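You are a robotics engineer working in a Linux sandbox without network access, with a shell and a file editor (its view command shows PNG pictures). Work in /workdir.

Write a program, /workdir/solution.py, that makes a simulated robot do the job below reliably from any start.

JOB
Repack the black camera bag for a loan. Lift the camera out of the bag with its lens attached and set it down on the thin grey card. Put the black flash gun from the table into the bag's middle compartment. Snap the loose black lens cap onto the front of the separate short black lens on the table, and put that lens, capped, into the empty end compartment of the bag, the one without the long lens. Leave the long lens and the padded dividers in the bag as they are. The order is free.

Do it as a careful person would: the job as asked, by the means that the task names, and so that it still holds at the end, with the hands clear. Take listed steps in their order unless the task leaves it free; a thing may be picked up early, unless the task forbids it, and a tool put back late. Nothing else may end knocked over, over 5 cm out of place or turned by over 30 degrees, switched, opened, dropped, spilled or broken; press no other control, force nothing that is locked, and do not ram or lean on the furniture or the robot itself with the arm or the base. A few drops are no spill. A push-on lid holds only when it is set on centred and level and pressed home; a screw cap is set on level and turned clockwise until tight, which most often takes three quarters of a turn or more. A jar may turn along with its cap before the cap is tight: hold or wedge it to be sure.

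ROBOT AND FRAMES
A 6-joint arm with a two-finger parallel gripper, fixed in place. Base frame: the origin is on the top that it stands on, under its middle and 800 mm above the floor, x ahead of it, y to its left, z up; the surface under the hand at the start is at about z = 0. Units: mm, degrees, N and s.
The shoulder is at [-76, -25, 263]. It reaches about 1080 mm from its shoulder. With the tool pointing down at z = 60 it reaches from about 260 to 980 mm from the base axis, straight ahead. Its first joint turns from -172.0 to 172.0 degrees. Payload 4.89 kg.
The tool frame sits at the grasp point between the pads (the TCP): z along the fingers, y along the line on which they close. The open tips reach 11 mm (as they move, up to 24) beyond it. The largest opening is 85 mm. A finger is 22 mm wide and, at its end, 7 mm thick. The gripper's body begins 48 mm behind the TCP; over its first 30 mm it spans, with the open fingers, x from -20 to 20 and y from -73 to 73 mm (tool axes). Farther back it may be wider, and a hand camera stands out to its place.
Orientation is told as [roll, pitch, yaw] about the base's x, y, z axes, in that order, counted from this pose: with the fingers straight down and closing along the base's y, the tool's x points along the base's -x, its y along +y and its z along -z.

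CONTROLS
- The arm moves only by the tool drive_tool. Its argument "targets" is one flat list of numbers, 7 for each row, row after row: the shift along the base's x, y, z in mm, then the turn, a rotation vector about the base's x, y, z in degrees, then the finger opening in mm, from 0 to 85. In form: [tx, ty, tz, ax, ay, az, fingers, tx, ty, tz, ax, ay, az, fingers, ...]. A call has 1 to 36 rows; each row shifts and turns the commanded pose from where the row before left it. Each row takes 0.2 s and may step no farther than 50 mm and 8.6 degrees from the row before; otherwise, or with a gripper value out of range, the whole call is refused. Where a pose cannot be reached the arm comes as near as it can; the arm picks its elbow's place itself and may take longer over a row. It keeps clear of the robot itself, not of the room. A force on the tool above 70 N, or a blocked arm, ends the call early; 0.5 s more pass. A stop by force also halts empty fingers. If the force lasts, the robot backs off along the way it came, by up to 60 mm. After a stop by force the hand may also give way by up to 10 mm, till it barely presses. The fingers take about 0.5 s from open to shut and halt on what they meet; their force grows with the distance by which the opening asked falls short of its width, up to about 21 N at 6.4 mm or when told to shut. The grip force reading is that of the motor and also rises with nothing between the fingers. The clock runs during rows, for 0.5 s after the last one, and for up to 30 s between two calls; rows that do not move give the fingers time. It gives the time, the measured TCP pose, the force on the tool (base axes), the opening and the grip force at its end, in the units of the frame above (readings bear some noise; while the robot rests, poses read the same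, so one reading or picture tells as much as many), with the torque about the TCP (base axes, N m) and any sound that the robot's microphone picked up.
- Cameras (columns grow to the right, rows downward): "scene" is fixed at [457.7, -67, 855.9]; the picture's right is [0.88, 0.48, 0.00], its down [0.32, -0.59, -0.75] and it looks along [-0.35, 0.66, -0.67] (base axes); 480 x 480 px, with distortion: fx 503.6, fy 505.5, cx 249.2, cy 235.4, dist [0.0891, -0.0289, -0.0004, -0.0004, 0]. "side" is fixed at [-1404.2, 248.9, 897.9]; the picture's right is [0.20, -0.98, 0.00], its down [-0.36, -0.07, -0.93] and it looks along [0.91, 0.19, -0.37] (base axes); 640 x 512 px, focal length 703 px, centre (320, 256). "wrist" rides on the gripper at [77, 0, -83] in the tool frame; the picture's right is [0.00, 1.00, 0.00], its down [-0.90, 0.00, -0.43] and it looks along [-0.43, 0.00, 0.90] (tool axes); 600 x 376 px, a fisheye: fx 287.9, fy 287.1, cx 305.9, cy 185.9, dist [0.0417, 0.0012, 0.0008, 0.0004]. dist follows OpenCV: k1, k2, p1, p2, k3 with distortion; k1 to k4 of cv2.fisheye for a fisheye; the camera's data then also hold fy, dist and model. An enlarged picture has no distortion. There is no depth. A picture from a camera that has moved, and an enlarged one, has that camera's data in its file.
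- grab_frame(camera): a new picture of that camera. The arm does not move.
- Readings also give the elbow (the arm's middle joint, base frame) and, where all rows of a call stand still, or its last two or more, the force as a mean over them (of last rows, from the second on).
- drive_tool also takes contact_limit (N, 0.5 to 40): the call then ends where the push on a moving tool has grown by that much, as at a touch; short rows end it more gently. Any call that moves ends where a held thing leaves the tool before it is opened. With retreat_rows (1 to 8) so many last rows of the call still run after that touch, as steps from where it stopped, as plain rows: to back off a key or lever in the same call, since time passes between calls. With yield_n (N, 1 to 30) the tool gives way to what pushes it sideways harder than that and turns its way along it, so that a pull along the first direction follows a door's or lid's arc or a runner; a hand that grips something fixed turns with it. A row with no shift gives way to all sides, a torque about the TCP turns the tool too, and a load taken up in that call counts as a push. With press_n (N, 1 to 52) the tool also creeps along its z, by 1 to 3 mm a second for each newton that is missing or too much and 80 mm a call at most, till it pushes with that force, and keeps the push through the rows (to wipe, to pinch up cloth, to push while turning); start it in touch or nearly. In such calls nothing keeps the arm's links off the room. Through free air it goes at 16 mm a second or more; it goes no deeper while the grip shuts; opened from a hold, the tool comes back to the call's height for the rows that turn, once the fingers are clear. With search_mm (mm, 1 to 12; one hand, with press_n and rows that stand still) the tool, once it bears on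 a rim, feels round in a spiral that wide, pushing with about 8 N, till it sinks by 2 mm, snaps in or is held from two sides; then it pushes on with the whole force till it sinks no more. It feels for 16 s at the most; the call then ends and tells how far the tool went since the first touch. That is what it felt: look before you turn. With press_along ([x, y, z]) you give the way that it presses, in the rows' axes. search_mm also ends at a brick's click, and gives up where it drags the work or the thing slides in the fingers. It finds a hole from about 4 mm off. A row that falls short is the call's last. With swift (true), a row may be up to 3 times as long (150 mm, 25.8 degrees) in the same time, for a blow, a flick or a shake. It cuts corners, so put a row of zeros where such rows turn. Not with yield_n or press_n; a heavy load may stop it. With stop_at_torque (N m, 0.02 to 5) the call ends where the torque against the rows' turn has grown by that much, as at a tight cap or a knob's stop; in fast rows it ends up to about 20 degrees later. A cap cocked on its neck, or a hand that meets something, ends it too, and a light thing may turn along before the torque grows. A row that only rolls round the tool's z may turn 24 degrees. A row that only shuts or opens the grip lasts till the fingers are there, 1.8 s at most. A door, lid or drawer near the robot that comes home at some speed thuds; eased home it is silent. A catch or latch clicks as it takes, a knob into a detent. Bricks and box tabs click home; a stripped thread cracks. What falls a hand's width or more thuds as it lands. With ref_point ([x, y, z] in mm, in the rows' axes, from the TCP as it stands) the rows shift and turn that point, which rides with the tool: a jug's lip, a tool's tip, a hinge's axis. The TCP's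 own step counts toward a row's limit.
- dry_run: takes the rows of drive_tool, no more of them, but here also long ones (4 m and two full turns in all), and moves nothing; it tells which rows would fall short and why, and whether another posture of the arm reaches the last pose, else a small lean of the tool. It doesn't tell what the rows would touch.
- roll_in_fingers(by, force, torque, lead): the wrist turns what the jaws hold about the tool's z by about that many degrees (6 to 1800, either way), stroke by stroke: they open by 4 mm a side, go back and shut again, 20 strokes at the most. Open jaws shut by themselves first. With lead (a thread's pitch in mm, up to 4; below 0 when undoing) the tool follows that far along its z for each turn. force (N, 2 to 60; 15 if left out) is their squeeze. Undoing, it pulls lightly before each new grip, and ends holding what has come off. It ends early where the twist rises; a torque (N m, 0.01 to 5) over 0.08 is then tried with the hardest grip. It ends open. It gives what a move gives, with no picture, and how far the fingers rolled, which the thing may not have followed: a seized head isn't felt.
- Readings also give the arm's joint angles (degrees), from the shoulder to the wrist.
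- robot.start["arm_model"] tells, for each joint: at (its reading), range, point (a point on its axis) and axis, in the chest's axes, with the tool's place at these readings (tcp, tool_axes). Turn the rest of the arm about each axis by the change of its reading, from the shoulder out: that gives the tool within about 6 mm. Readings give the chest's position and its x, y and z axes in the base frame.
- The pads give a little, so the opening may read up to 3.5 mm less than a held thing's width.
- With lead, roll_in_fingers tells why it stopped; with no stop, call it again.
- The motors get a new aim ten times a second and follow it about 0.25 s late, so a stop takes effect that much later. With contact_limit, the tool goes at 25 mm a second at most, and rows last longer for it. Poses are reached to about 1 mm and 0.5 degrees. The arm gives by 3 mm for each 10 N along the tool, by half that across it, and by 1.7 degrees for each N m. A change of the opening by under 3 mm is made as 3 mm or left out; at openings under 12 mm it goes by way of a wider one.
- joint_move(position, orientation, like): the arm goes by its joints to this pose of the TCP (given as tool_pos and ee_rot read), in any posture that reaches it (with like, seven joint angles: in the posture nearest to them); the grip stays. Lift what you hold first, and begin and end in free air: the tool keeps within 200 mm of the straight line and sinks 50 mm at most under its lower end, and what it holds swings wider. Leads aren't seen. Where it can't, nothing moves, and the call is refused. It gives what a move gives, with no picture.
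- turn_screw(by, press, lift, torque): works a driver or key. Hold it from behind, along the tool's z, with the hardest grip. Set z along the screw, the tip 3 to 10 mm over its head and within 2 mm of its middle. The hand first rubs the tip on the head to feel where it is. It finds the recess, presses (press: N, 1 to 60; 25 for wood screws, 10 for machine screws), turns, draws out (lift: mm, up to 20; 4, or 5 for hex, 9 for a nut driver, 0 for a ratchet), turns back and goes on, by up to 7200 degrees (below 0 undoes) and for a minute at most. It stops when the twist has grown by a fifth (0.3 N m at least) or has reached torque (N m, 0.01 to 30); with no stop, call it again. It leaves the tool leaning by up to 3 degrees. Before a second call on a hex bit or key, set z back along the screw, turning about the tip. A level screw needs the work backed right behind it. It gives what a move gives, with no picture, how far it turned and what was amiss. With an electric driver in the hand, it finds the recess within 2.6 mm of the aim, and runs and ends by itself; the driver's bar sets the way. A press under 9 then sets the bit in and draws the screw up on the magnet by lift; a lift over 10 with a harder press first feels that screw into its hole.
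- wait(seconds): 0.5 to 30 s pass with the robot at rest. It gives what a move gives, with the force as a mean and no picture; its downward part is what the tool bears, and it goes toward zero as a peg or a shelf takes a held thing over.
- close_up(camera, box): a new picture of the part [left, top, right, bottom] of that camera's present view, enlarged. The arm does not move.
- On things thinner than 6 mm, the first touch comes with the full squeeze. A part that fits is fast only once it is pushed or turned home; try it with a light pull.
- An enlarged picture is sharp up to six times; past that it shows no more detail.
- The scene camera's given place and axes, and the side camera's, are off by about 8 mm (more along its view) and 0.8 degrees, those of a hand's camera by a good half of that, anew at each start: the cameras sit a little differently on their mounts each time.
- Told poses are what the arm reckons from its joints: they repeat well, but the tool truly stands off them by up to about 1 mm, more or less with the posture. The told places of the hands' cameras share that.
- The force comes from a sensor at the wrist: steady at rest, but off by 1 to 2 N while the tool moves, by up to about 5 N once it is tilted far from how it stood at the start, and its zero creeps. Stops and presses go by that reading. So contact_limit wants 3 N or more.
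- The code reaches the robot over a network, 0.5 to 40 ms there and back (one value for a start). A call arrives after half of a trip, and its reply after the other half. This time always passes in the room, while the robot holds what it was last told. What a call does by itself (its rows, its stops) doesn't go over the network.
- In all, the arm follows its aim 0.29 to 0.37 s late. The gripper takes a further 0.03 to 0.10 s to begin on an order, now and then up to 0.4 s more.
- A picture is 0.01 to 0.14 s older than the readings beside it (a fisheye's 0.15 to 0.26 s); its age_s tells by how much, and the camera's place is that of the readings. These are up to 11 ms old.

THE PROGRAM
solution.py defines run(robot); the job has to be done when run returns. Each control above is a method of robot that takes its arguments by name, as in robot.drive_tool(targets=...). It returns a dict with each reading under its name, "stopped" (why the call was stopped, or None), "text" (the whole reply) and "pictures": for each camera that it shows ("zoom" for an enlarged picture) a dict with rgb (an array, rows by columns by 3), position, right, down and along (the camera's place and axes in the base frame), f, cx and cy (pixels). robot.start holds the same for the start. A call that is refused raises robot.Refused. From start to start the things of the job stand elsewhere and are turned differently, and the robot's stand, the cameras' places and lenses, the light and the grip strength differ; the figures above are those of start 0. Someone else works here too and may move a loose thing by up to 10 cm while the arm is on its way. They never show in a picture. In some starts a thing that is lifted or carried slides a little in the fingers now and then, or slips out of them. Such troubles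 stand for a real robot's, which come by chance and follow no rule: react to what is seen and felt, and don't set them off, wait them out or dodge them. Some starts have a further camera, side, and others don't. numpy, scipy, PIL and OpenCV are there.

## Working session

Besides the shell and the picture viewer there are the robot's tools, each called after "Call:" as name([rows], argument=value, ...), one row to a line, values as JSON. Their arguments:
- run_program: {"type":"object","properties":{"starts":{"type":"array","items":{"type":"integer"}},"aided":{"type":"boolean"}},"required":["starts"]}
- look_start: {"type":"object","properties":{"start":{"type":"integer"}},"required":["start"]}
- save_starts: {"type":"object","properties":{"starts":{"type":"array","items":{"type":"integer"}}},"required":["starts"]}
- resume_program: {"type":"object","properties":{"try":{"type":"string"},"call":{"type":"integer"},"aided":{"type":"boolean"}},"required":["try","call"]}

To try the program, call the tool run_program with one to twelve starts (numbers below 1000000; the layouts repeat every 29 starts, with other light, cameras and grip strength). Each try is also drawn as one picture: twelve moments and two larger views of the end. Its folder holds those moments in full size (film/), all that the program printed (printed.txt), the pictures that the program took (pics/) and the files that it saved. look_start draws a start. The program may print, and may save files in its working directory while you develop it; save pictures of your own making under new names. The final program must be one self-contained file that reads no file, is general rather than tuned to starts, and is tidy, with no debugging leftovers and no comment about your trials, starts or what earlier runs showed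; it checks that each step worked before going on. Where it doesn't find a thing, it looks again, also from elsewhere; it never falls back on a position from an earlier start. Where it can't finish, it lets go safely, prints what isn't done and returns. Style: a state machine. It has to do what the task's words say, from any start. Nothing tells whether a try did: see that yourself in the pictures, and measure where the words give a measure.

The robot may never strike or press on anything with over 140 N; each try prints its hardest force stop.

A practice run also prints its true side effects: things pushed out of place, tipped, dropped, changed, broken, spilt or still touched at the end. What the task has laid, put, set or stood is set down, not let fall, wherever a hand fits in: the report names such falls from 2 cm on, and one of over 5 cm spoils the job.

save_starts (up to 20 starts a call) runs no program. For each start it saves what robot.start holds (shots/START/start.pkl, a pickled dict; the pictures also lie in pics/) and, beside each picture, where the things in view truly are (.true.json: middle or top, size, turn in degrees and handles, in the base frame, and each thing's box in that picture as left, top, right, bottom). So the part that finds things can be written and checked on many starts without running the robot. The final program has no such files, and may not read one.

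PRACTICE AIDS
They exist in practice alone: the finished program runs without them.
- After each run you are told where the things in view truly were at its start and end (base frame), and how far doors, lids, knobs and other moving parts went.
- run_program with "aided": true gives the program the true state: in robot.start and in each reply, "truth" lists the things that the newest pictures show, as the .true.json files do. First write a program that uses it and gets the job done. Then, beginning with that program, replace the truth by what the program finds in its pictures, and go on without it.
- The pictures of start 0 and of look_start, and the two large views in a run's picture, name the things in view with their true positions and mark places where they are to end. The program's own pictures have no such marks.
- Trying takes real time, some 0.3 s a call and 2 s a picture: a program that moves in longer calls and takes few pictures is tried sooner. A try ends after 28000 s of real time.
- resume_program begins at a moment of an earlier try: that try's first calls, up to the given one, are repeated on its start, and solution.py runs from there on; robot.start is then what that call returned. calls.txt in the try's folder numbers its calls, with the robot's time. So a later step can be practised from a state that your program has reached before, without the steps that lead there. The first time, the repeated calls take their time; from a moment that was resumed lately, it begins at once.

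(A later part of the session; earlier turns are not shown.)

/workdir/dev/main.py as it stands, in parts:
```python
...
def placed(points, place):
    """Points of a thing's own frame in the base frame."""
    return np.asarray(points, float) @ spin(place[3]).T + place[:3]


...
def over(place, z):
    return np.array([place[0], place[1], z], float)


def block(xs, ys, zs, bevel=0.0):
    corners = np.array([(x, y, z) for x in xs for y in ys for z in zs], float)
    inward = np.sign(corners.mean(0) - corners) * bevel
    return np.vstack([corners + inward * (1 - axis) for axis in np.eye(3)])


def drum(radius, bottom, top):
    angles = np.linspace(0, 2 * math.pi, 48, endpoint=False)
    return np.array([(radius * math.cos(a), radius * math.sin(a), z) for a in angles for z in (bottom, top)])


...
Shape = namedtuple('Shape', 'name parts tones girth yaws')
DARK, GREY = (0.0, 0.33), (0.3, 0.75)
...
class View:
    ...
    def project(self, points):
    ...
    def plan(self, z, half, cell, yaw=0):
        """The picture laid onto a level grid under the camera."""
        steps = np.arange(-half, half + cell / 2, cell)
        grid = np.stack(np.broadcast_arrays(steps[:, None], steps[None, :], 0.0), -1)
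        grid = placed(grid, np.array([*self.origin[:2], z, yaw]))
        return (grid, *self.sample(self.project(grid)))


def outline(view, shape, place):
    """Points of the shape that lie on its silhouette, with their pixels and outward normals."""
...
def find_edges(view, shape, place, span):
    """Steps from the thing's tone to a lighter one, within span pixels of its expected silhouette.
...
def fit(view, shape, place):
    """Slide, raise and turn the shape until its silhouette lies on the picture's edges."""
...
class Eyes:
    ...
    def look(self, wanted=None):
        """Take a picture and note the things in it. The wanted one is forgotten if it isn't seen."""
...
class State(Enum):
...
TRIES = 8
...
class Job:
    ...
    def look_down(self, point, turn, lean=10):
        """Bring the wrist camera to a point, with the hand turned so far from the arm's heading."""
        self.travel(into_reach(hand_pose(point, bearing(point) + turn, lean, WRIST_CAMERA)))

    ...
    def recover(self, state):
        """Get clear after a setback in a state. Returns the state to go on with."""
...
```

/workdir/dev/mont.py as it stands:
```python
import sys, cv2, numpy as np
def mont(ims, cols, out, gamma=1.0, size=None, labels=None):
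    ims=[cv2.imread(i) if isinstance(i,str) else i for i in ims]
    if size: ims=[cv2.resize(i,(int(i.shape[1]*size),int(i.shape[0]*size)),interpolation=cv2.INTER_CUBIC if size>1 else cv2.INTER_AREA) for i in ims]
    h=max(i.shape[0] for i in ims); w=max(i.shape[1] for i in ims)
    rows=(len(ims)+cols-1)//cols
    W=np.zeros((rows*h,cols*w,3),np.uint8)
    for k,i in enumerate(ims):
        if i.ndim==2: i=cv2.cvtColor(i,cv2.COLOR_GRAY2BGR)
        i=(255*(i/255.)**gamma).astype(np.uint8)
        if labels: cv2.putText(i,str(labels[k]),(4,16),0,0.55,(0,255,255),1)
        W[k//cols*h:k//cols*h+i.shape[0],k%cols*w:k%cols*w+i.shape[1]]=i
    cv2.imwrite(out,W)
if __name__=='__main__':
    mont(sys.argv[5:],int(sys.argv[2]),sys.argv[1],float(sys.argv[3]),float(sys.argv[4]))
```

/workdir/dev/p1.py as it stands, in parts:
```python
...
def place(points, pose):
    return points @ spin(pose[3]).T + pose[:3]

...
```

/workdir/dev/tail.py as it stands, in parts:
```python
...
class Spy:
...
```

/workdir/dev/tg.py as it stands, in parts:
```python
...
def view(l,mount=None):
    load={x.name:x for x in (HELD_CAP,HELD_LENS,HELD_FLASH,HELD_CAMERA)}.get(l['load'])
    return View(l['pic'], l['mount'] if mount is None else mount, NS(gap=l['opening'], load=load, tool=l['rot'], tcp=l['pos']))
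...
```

View /workdir/pics/m.png

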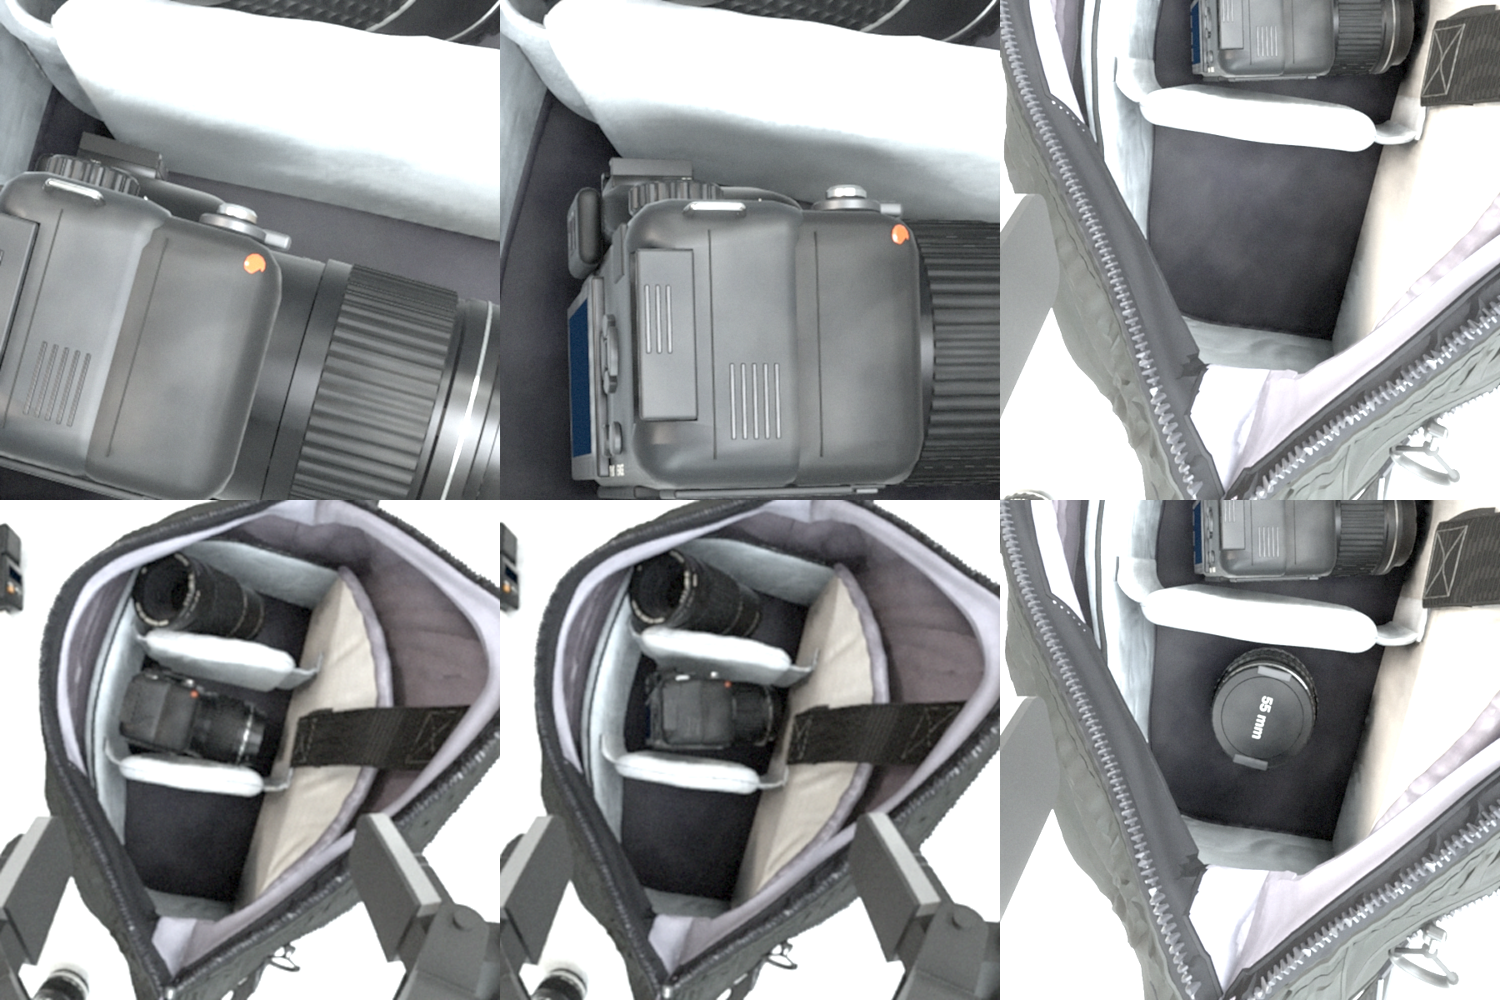

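```bash
cd /workdir && cp dev/main.py dev/main_v3.py && cat dev/s_ring.py && python3 - <<'E'
import pickle,sys
sys.path.insert(0,'dev')
import numpy as np
L=pickle.load(open('runs/023_start18/log.pkl','rb'))
for i,l in enumerate(L): print(i,l['tag'],l['pic']['rgb'].shape,l['pos'].round(0))
T=L[-1]['truth']
for k in ('reflex camera','standard zoom lens','zoom ring','grey card'): print(T.get(k))
L=pickle.load(open('runs/022_start17/log.pkl','rb'))
T=L[-1]['truth']
for k in ('reflex camera','standard zoom lens','zoom ring','grey card'): print(T.get(k))
print([k for k in T if 'flash' in k or 'key' in k or 'button' in k])
E
cat runs/023_start18/printed.txt | cut -c1-400
```

```text
MOUNT=[-0.48, -1.83, -3.47, -0.17, 0.12, 0.42]; BAG=[824.4, 383.8, 0.0, 315.4]
KNOWN={}; DONE=[FINDING]
def ring(job, c, yaws, lean=50, d=260):
    for yaw in yaws:
        p = unwound(hand_pose((c[0], c[1], 50), yaw, lean, WRIST_CAMERA + d*np.array([-0.3,0,0.95])))
        if reachable(p) and job.room(p,None) > 10:
            job.arm.move(np.array([*job.arm.pose[:2],330,job.arm.pose[3],0])); job.travel(np.array([*p[:2],330,p[3],0])); job.arm.move(p); job.robot.grab_frame(camera='wrist')
        else: print('skip',yaw,end=' ')
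def script(job):
    job.eyes.shapes={}
    job.arm.fingers(OPEN)
    c=(401.5,462.1)
    ring(job,c,[40],lean=15)
    ring(job,c,[0,-45,-90,-135,180,135,90,45],lean=-25)
    ring(job,c,[45,0],lean=55)
0 5  (376, 600, 3) [433. 489. 209.]
1 9  (376, 600, 3) [331. 462. 198.]
2 13  (376, 600, 3) [352. 512. 199.]
3 17  (376, 600, 3) [402. 532. 198.]
4 21  (376, 600, 3) [451. 512. 198.]
5 26  (376, 600, 3) [471. 462. 198.]
6 30  (376, 600, 3) [452. 413. 198.]
7 34  (376, 600, 3) [401. 392. 199.]
8 38  (376, 600, 3) [352. 412. 198.]
{'name': 'reflex camera', 'centre': [401.0, 458.0, 64.0], 'size': [123.0, 84.0, 70.0], 'yaw': -42.0, 'tilt': 90, 'foot_top_z': [2.0, 125.0]}
{'name': 'standard zoom lens', 'centre': [368.0, 505.0, 52.0], 'size': [65.0, 65.0, 86.0], 'yaw': -43.0, 'tilt': 90, 'foot_top_z': [19.0, 85.0]}
{'name': 'zoom ring', 'centre': [365.0, 509.0, 52.0], 'moves': 'turns', 'axis': [-0.65, 0.76, 0.0], 'pivot': [365.0, 509.0, 52.0], 'now': 0.2, 'shut_open': [0.0, 70.0]}
{'name': 'grey card', 'centre': [392.0, 474.0, 1.0], 'size': [130.0, 180.0, 2.0], 'yaw': 41.0, 'tilt': 0, 'foot_top_z': [0.0, 2.0]}
{'name': 'reflex camera', 'centre': [452.0, -30.0, 71.0], 'size': [123.0, 84.0, 70.0], 'yaw': -169.0, 'tilt': 124, 'foot_top_z': [0.0, 141.0]}
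{'name': 'standard zoom lens', 'centre': [400.0, -45.0, 48.0], 'size': [65.0, 65.0, 86.0], 'yaw': -171.0, 'tilt': 124, 'foot_top_z': [-3.0, 100.0]}
{'name': 'zoom ring', 'centre': [396.0, -46.0, 45.0], 'moves': 'turns', 'axis': [-0.81, -0.15, -0.56], 'pivot': [396.0, -46.0, 45.0], 'now': 0.2, 'shut_open': [0.0, 70.0]}
{'name': 'grey card', 'centre': [450.0, 552.0, 1.0], 'size': [130.0, 180.0, 2.0], 'yaw': 44.0, 'tilt': 0, 'foot_top_z': [0.0, 2.0]}
['flash gun', 'flash lock wheel', 'shutter button', 'flash battery door', 'flash head', 'up arrow key', 'play button']
skip 45 skip 0 heard 
```

```bash
cd /workdir && cat > dev/tcam.py <<'E'
import sys,pickle; sys.path.insert(0,'/workdir/dev')
from tg import *
from mont import mont
def barrel(r,a,b): return drum(r,a,b)[:,[0,2,1]]+(3,0,50)
PARTS=[block((-28,38),(-32,12),(0,123),5), block((-26,38),(-32,32),(88,123),7), block((-45,-20),(-36,16),(28,72),6), barrel(30,11,40), barrel(33,40,85), barrel(28,85,97)]
def draw(v,parts,place,im,k=1):
    sh=Shape('x',parts,DARK,None,[0,1])
    _,px,_=outline(v,sh,np.array(place,float))
    for p in px: cv2.circle(im,(int(p[0]*k+k/2),int(p[1]*k+k/2)),1,(0,0,255),-1)
if __name__=='__main__':
    L=pickle.load(open('runs/023_start18/log.pkl','rb'))
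    ims=[]
    CAM=Shape('c',PARTS,DARK,None,[0,1])
    for l in L:
        v=view(l); f=fit(v,CAM,(401.5,462.1,2,41)); print(f.place.round(1),round(f.visible,2),round(f.support,2))
        im=(np.clip(l['pic']['rgb']/255*1.5,0,1)**0.7*255).astype(np.uint8)[...,::-1]
        im=cv2.resize(im,None,fx=2,fy=2,interpolation=cv2.INTER_CUBIC)
        draw(v,PARTS,(401.5,462.1,2,38),im,2)
        c=(v.project(np.array([390,475,55.]))*2).astype(int)
        im=cv2.copyMakeBorder(im,200,200,200,200,0); ims.append(im[c[1]:c[1]+400,c[0]:c[0]+400])
    cv2.imwrite('pics/m.png',np.vstack([np.hstack(ims[i:i+3]) for i in (0,3,6)]))
E
python3 dev/tcam.py
```

```text
[401.  460.9   5.8  40.7] 1.0 0.6
[403.1 463.6   1.2  40.4] 1.0 0.41
[400.7 462.8   1.5  41.2] 1.0 0.41
[402.2 463.5   0.8  44.6] 1.0 0.43
[410.7 469.    6.8  46.5] 1.0 0.29
[407.5 464.3   3.8  43.6] 1.0 0.43
[401.3 463.5   0.8  41.2] 1.0 0.62
[399.5 454.    5.7  38.8] 1.0 0.54
[399.  458.2   4.2  40.2] 1.0 0.51
```

View /workdir/pics/m.png

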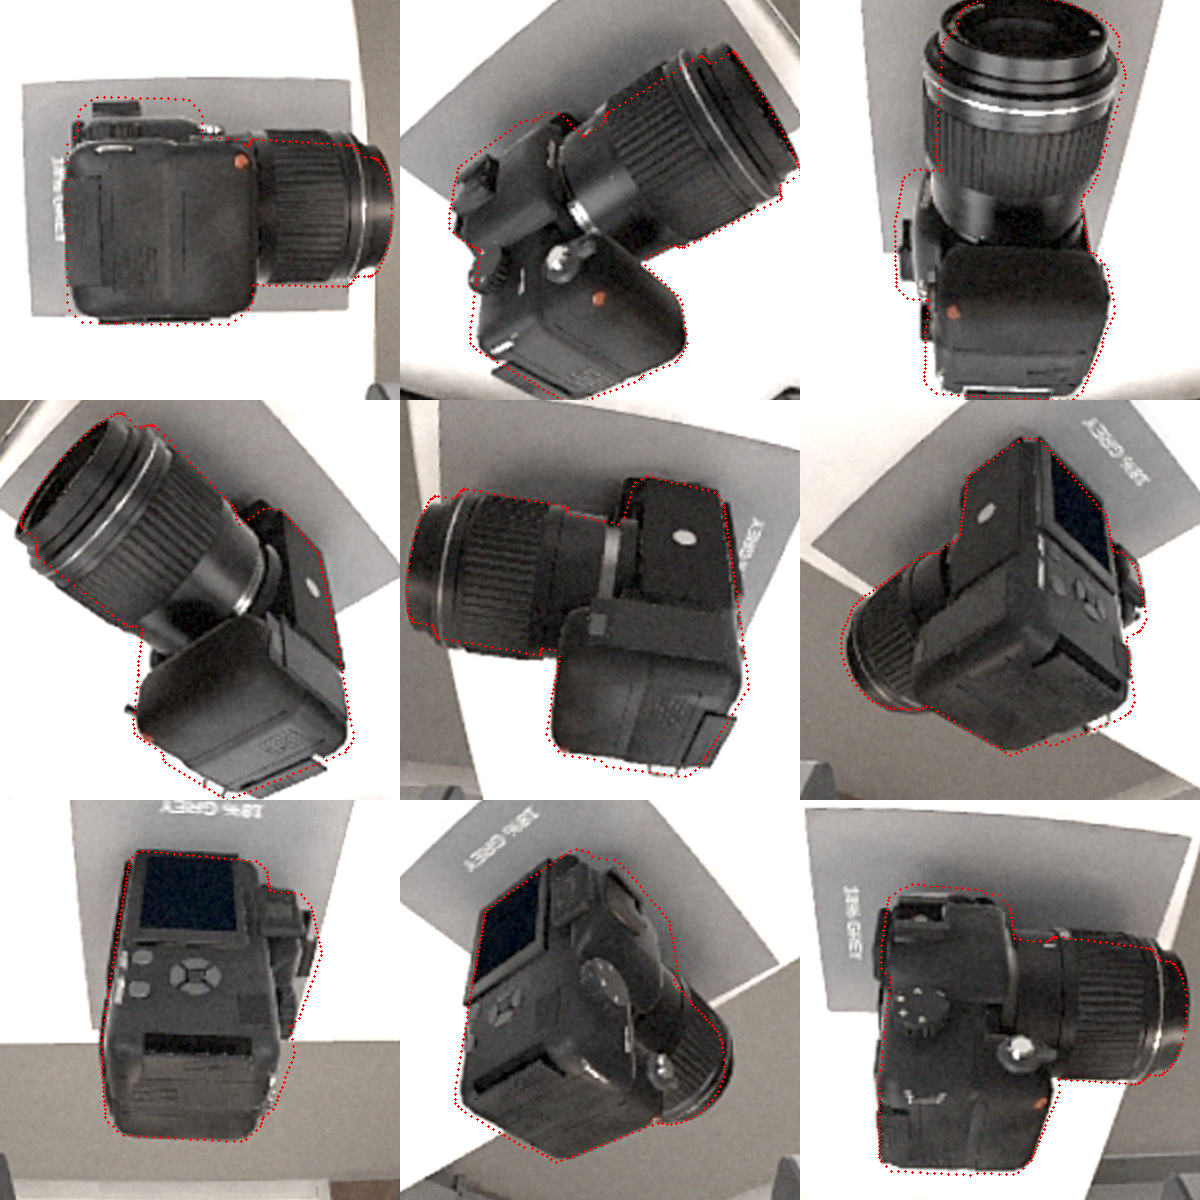

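```bash
cd /workdir && cat > dev/tcam2.py <<'E'
from tcam import *
L=pickle.load(open('runs/023_start18/log.pkl','rb'))
V=[view(l) for l in L]
def parts(p):
    def bar(r,a,b): return drum(r,a,b)[:,[0,2,1]]+(p[20],0,p[21])
    return [block((p[0],p[1]),(p[2],p[3]),(0,p[4]),abs(p[5])), block((p[6],p[7]),(p[8],p[9]),(p[10],p[11]),abs(p[12])), block((p[13],-20),(p[14],p[15]),(p[16],p[17]),abs(p[18])),
            bar(p[22],p[3]-2,p[25]), bar(p[23],p[25],p[26]), bar(p[24],p[26],p[27])]
p0=np.array([-28,38,-32,12,110,5, -26,38,-32,32,88,123,7, -45,-36,16,28,72,6, 41, 3,50, 30,33,28, 40,85,97.])
def cost(p):
    sh=Shape('c',parts(p),DARK,None,[0,1]); tot=[]
    for v in V:
        pl=np.array([401.5,462.1,2,p[19]])
        pts,px,n,vis,sup=find_edges(v,sh,pl,8)
        e=((v.project(placed(pts,pl))-px)*n).sum(1)
        tot.append(np.mean(np.log1p((e/1.0)**2)))
    return np.mean(tot)
p=p0.copy(); c=cost(p); print(c)
for step in (3,2,2,1,1,0.5):
    for i in range(len(p)):
        for s in (step,-step):
            imp=False
            while abs(p[i]+s-p0[i])<14:
                q=p.copy(); q[i]+=s; d=cost(q)
                if d<c-1e-3: p,c,imp=q,d,True
                else: break
            if imp: break
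    print(step,round(c,3),p.tolist())
sh=Shape('c',parts(p),DARK,None,[0,1])
for v in V:
    f=fit(v,sh,(401.5,462.1,2,41)); print(f.place.round(1),round(f.visible,2),round(f.support,2))
E
PYTHONPATH=$PYTHONPATH:dev timeout 560 python3 dev/tcam2.py
```

```text
1.3127323825161716
3 1.083 [-28.0, 38.0, -35.0, 12.0, 107.0, 5.0, -26.0, 38.0, -32.0, 32.0, 88.0, 123.0, 7.0, -45.0, -36.0, 19.0, 28.0, 69.0, 6.0, 41.0, 3.0, 53.0, 30.0, 33.0, 28.0, 40.0, 88.0, 97.0]
2 0.907 [-22.0, 38.0, -35.0, 12.0, 107.0, 5.0, -26.0, 38.0, -34.0, 32.0, 90.0, 123.0, 7.0, -45.0, -36.0, 19.0, 28.0, 69.0, 6.0, 41.0, 3.0, 51.0, 32.0, 35.0, 28.0, 40.0, 86.0, 97.0]
2 0.833 [-22.0, 38.0, -35.0, 12.0, 107.0, 5.0, -24.0, 38.0, -34.0, 32.0, 90.0, 123.0, 7.0, -45.0, -36.0, 19.0, 28.0, 69.0, 6.0, 41.0, 3.0, 49.0, 34.0, 35.0, 30.0, 40.0, 86.0, 97.0]
1 0.797 [-22.0, 38.0, -36.0, 12.0, 107.0, 5.0, -25.0, 38.0, -34.0, 32.0, 90.0, 123.0, 7.0, -45.0, -36.0, 19.0, 28.0, 69.0, 6.0, 41.0, 3.0, 49.0, 33.0, 35.0, 29.0, 40.0, 86.0, 97.0]
1 0.78 [-22.0, 38.0, -35.0, 12.0, 107.0, 4.0, -25.0, 38.0, -34.0, 32.0, 89.0, 123.0, 7.0, -45.0, -36.0, 19.0, 28.0, 69.0, 6.0, 41.0, 3.0, 50.0, 33.0, 35.0, 29.0, 41.0, 85.0, 97.0]
0.5 0.755 [-21.5, 38.0, -35.0, 12.0, 107.0, 4.0, -25.0, 37.5, -34.0, 32.0, 89.0, 123.0, 7.0, -45.0, -36.0, 19.0, 28.0, 69.0, 6.0, 41.0, 3.0, 50.0, 33.0, 35.0, 29.0, 40.5, 85.0, 97.0]
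[401.6 462.5   2.3  41.5] 1.0 0.75
[401.6 462.2   2.   41.3] 1.0 0.57
[401.2 462.4   1.8  41.3] 1.0 0.64
[401.1 462.3   1.8  40.9] 1.0 0.55
[403.1 463.3   3.   41.9] 1.0 0.41
[403.  462.5   2.5  42. ] 1.0 0.46
[401.5 462.8   1.9  40.7] 1.0 0.73
[401.4 461.9   1.9  41.1] 1.0 0.69
[401.6 461.8   1.8  41.2] 1.0 0.59
```

```bash
cd /workdir && cat > dev/dropper.py <<'E'


import random, zlib
class Dropper:
    """Practice only: opens the fingers for a moment part way through a carry."""
    def __init__(s, robot, plan, seed=0):
        s.r = robot; s.start = robot.start; s.Refused = robot.Refused; s.job = None; s.rows = 0
        rng = random.Random(zlib.crc32(robot.start['pictures']['wrist']['rgb'].tobytes()) + seed)
        s.when = {k: rng.randint(*v) for k, v in plan.items()}
    def __getattr__(s, name): return getattr(s.r, name)
    def drive_tool(s, targets, **kw):
        load = s.job.arm.load
        if not load: s.rows = 0
        if not load or load.name not in s.when: return s.r.drive_tool(targets=targets, **kw)
        rows = np.reshape(targets, (-1, 7)); k = s.when[load.name] - s.rows; s.rows += len(rows)
        if k >= len(rows): return s.r.drive_tool(targets=targets, **kw)
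        del s.when[load.name]
        rows = rows[:k + 3].copy(); rows[k:, 6] = min(85, s.job.arm.gap + 8)
        r = s.r.drive_tool(targets=rows.ravel().tolist(), **kw)
        print('DROP', load.name, np.round(r['tool_pos']).tolist(), end=' ')
        r = dict(s.r.drive_tool(targets=[0] * 28)); r['stopped'] = 'slip'
        return r
def run(robot):
    drop = Dropper(robot, PLAN, SEED); spy = Spy(drop); job = drop.job = spy.job = Job(spy)
    try: globals().get('script', Job.run)(job)
    except Exception: print(traceback.format_exc()[-700:])
    print('heard', job.arm.heard.replace('heard: ', ' '))
    pickle.dump(spy.log, open('log.pkl', 'wb')); open('trace.txt', 'w').write('\n'.join(spy.calls)+'\n')
E
cat > dev/s_data.py <<'E'
PLAN={'camera':(8,32),'short lens':(6,26),'flash gun':(6,26)}; SEED=0
TRUE={'camera':'reflex camera','short lens':'fixed telephoto lens','flash gun':'flash gun'}
def script(job):
    global TRIES
    state=State.NEXT_PART
    ch=job.choose
    job.choose=lambda *a,least_room=0: ch(*a,least_room=-20)
    while state is not State.FINISH:
        try: state=getattr(job,state.name.lower())()
        except (Setback,job.robot.Refused) as t:
            print(f'{state.name}: {t}'); lost=job.arm.lost; part=job.part; state=job.recover(state)
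            if lost and lost[0] in TRUE:
                job.done.add(part); state=State.NEXT_PART
                job.robot.wait(seconds=2)
                shapes,job.eyes.shapes=job.eyes.shapes,{}
                job.look_down(over(lost[1],560),-90); job.eyes.look()
                job.robot.grab_frame(camera='scene'); job.robot.log.pop()
                c=np.array(job.robot.truth[TRUE[lost[0]]]['centre'])
                for z,turn in ((600,-90),(450,-140),(430,20)):
                    job.look_down(over(c,z),turn); job.eyes.look()
                    c=np.array(job.robot.truth[TRUE[lost[0]]]['centre'])
                if lost[0]=='camera': job.camera_out=np.array([*c[:2],0,0])
                shapes.pop(lost[0],None); job.eyes.shapes=shapes
E
cat dev/main.py dev/tail.py dev/dropper.py dev/s_data.py > solution.py && python3 -c "import ast;ast.parse(open('solution.py').read())"
```

```text
(no output)
```

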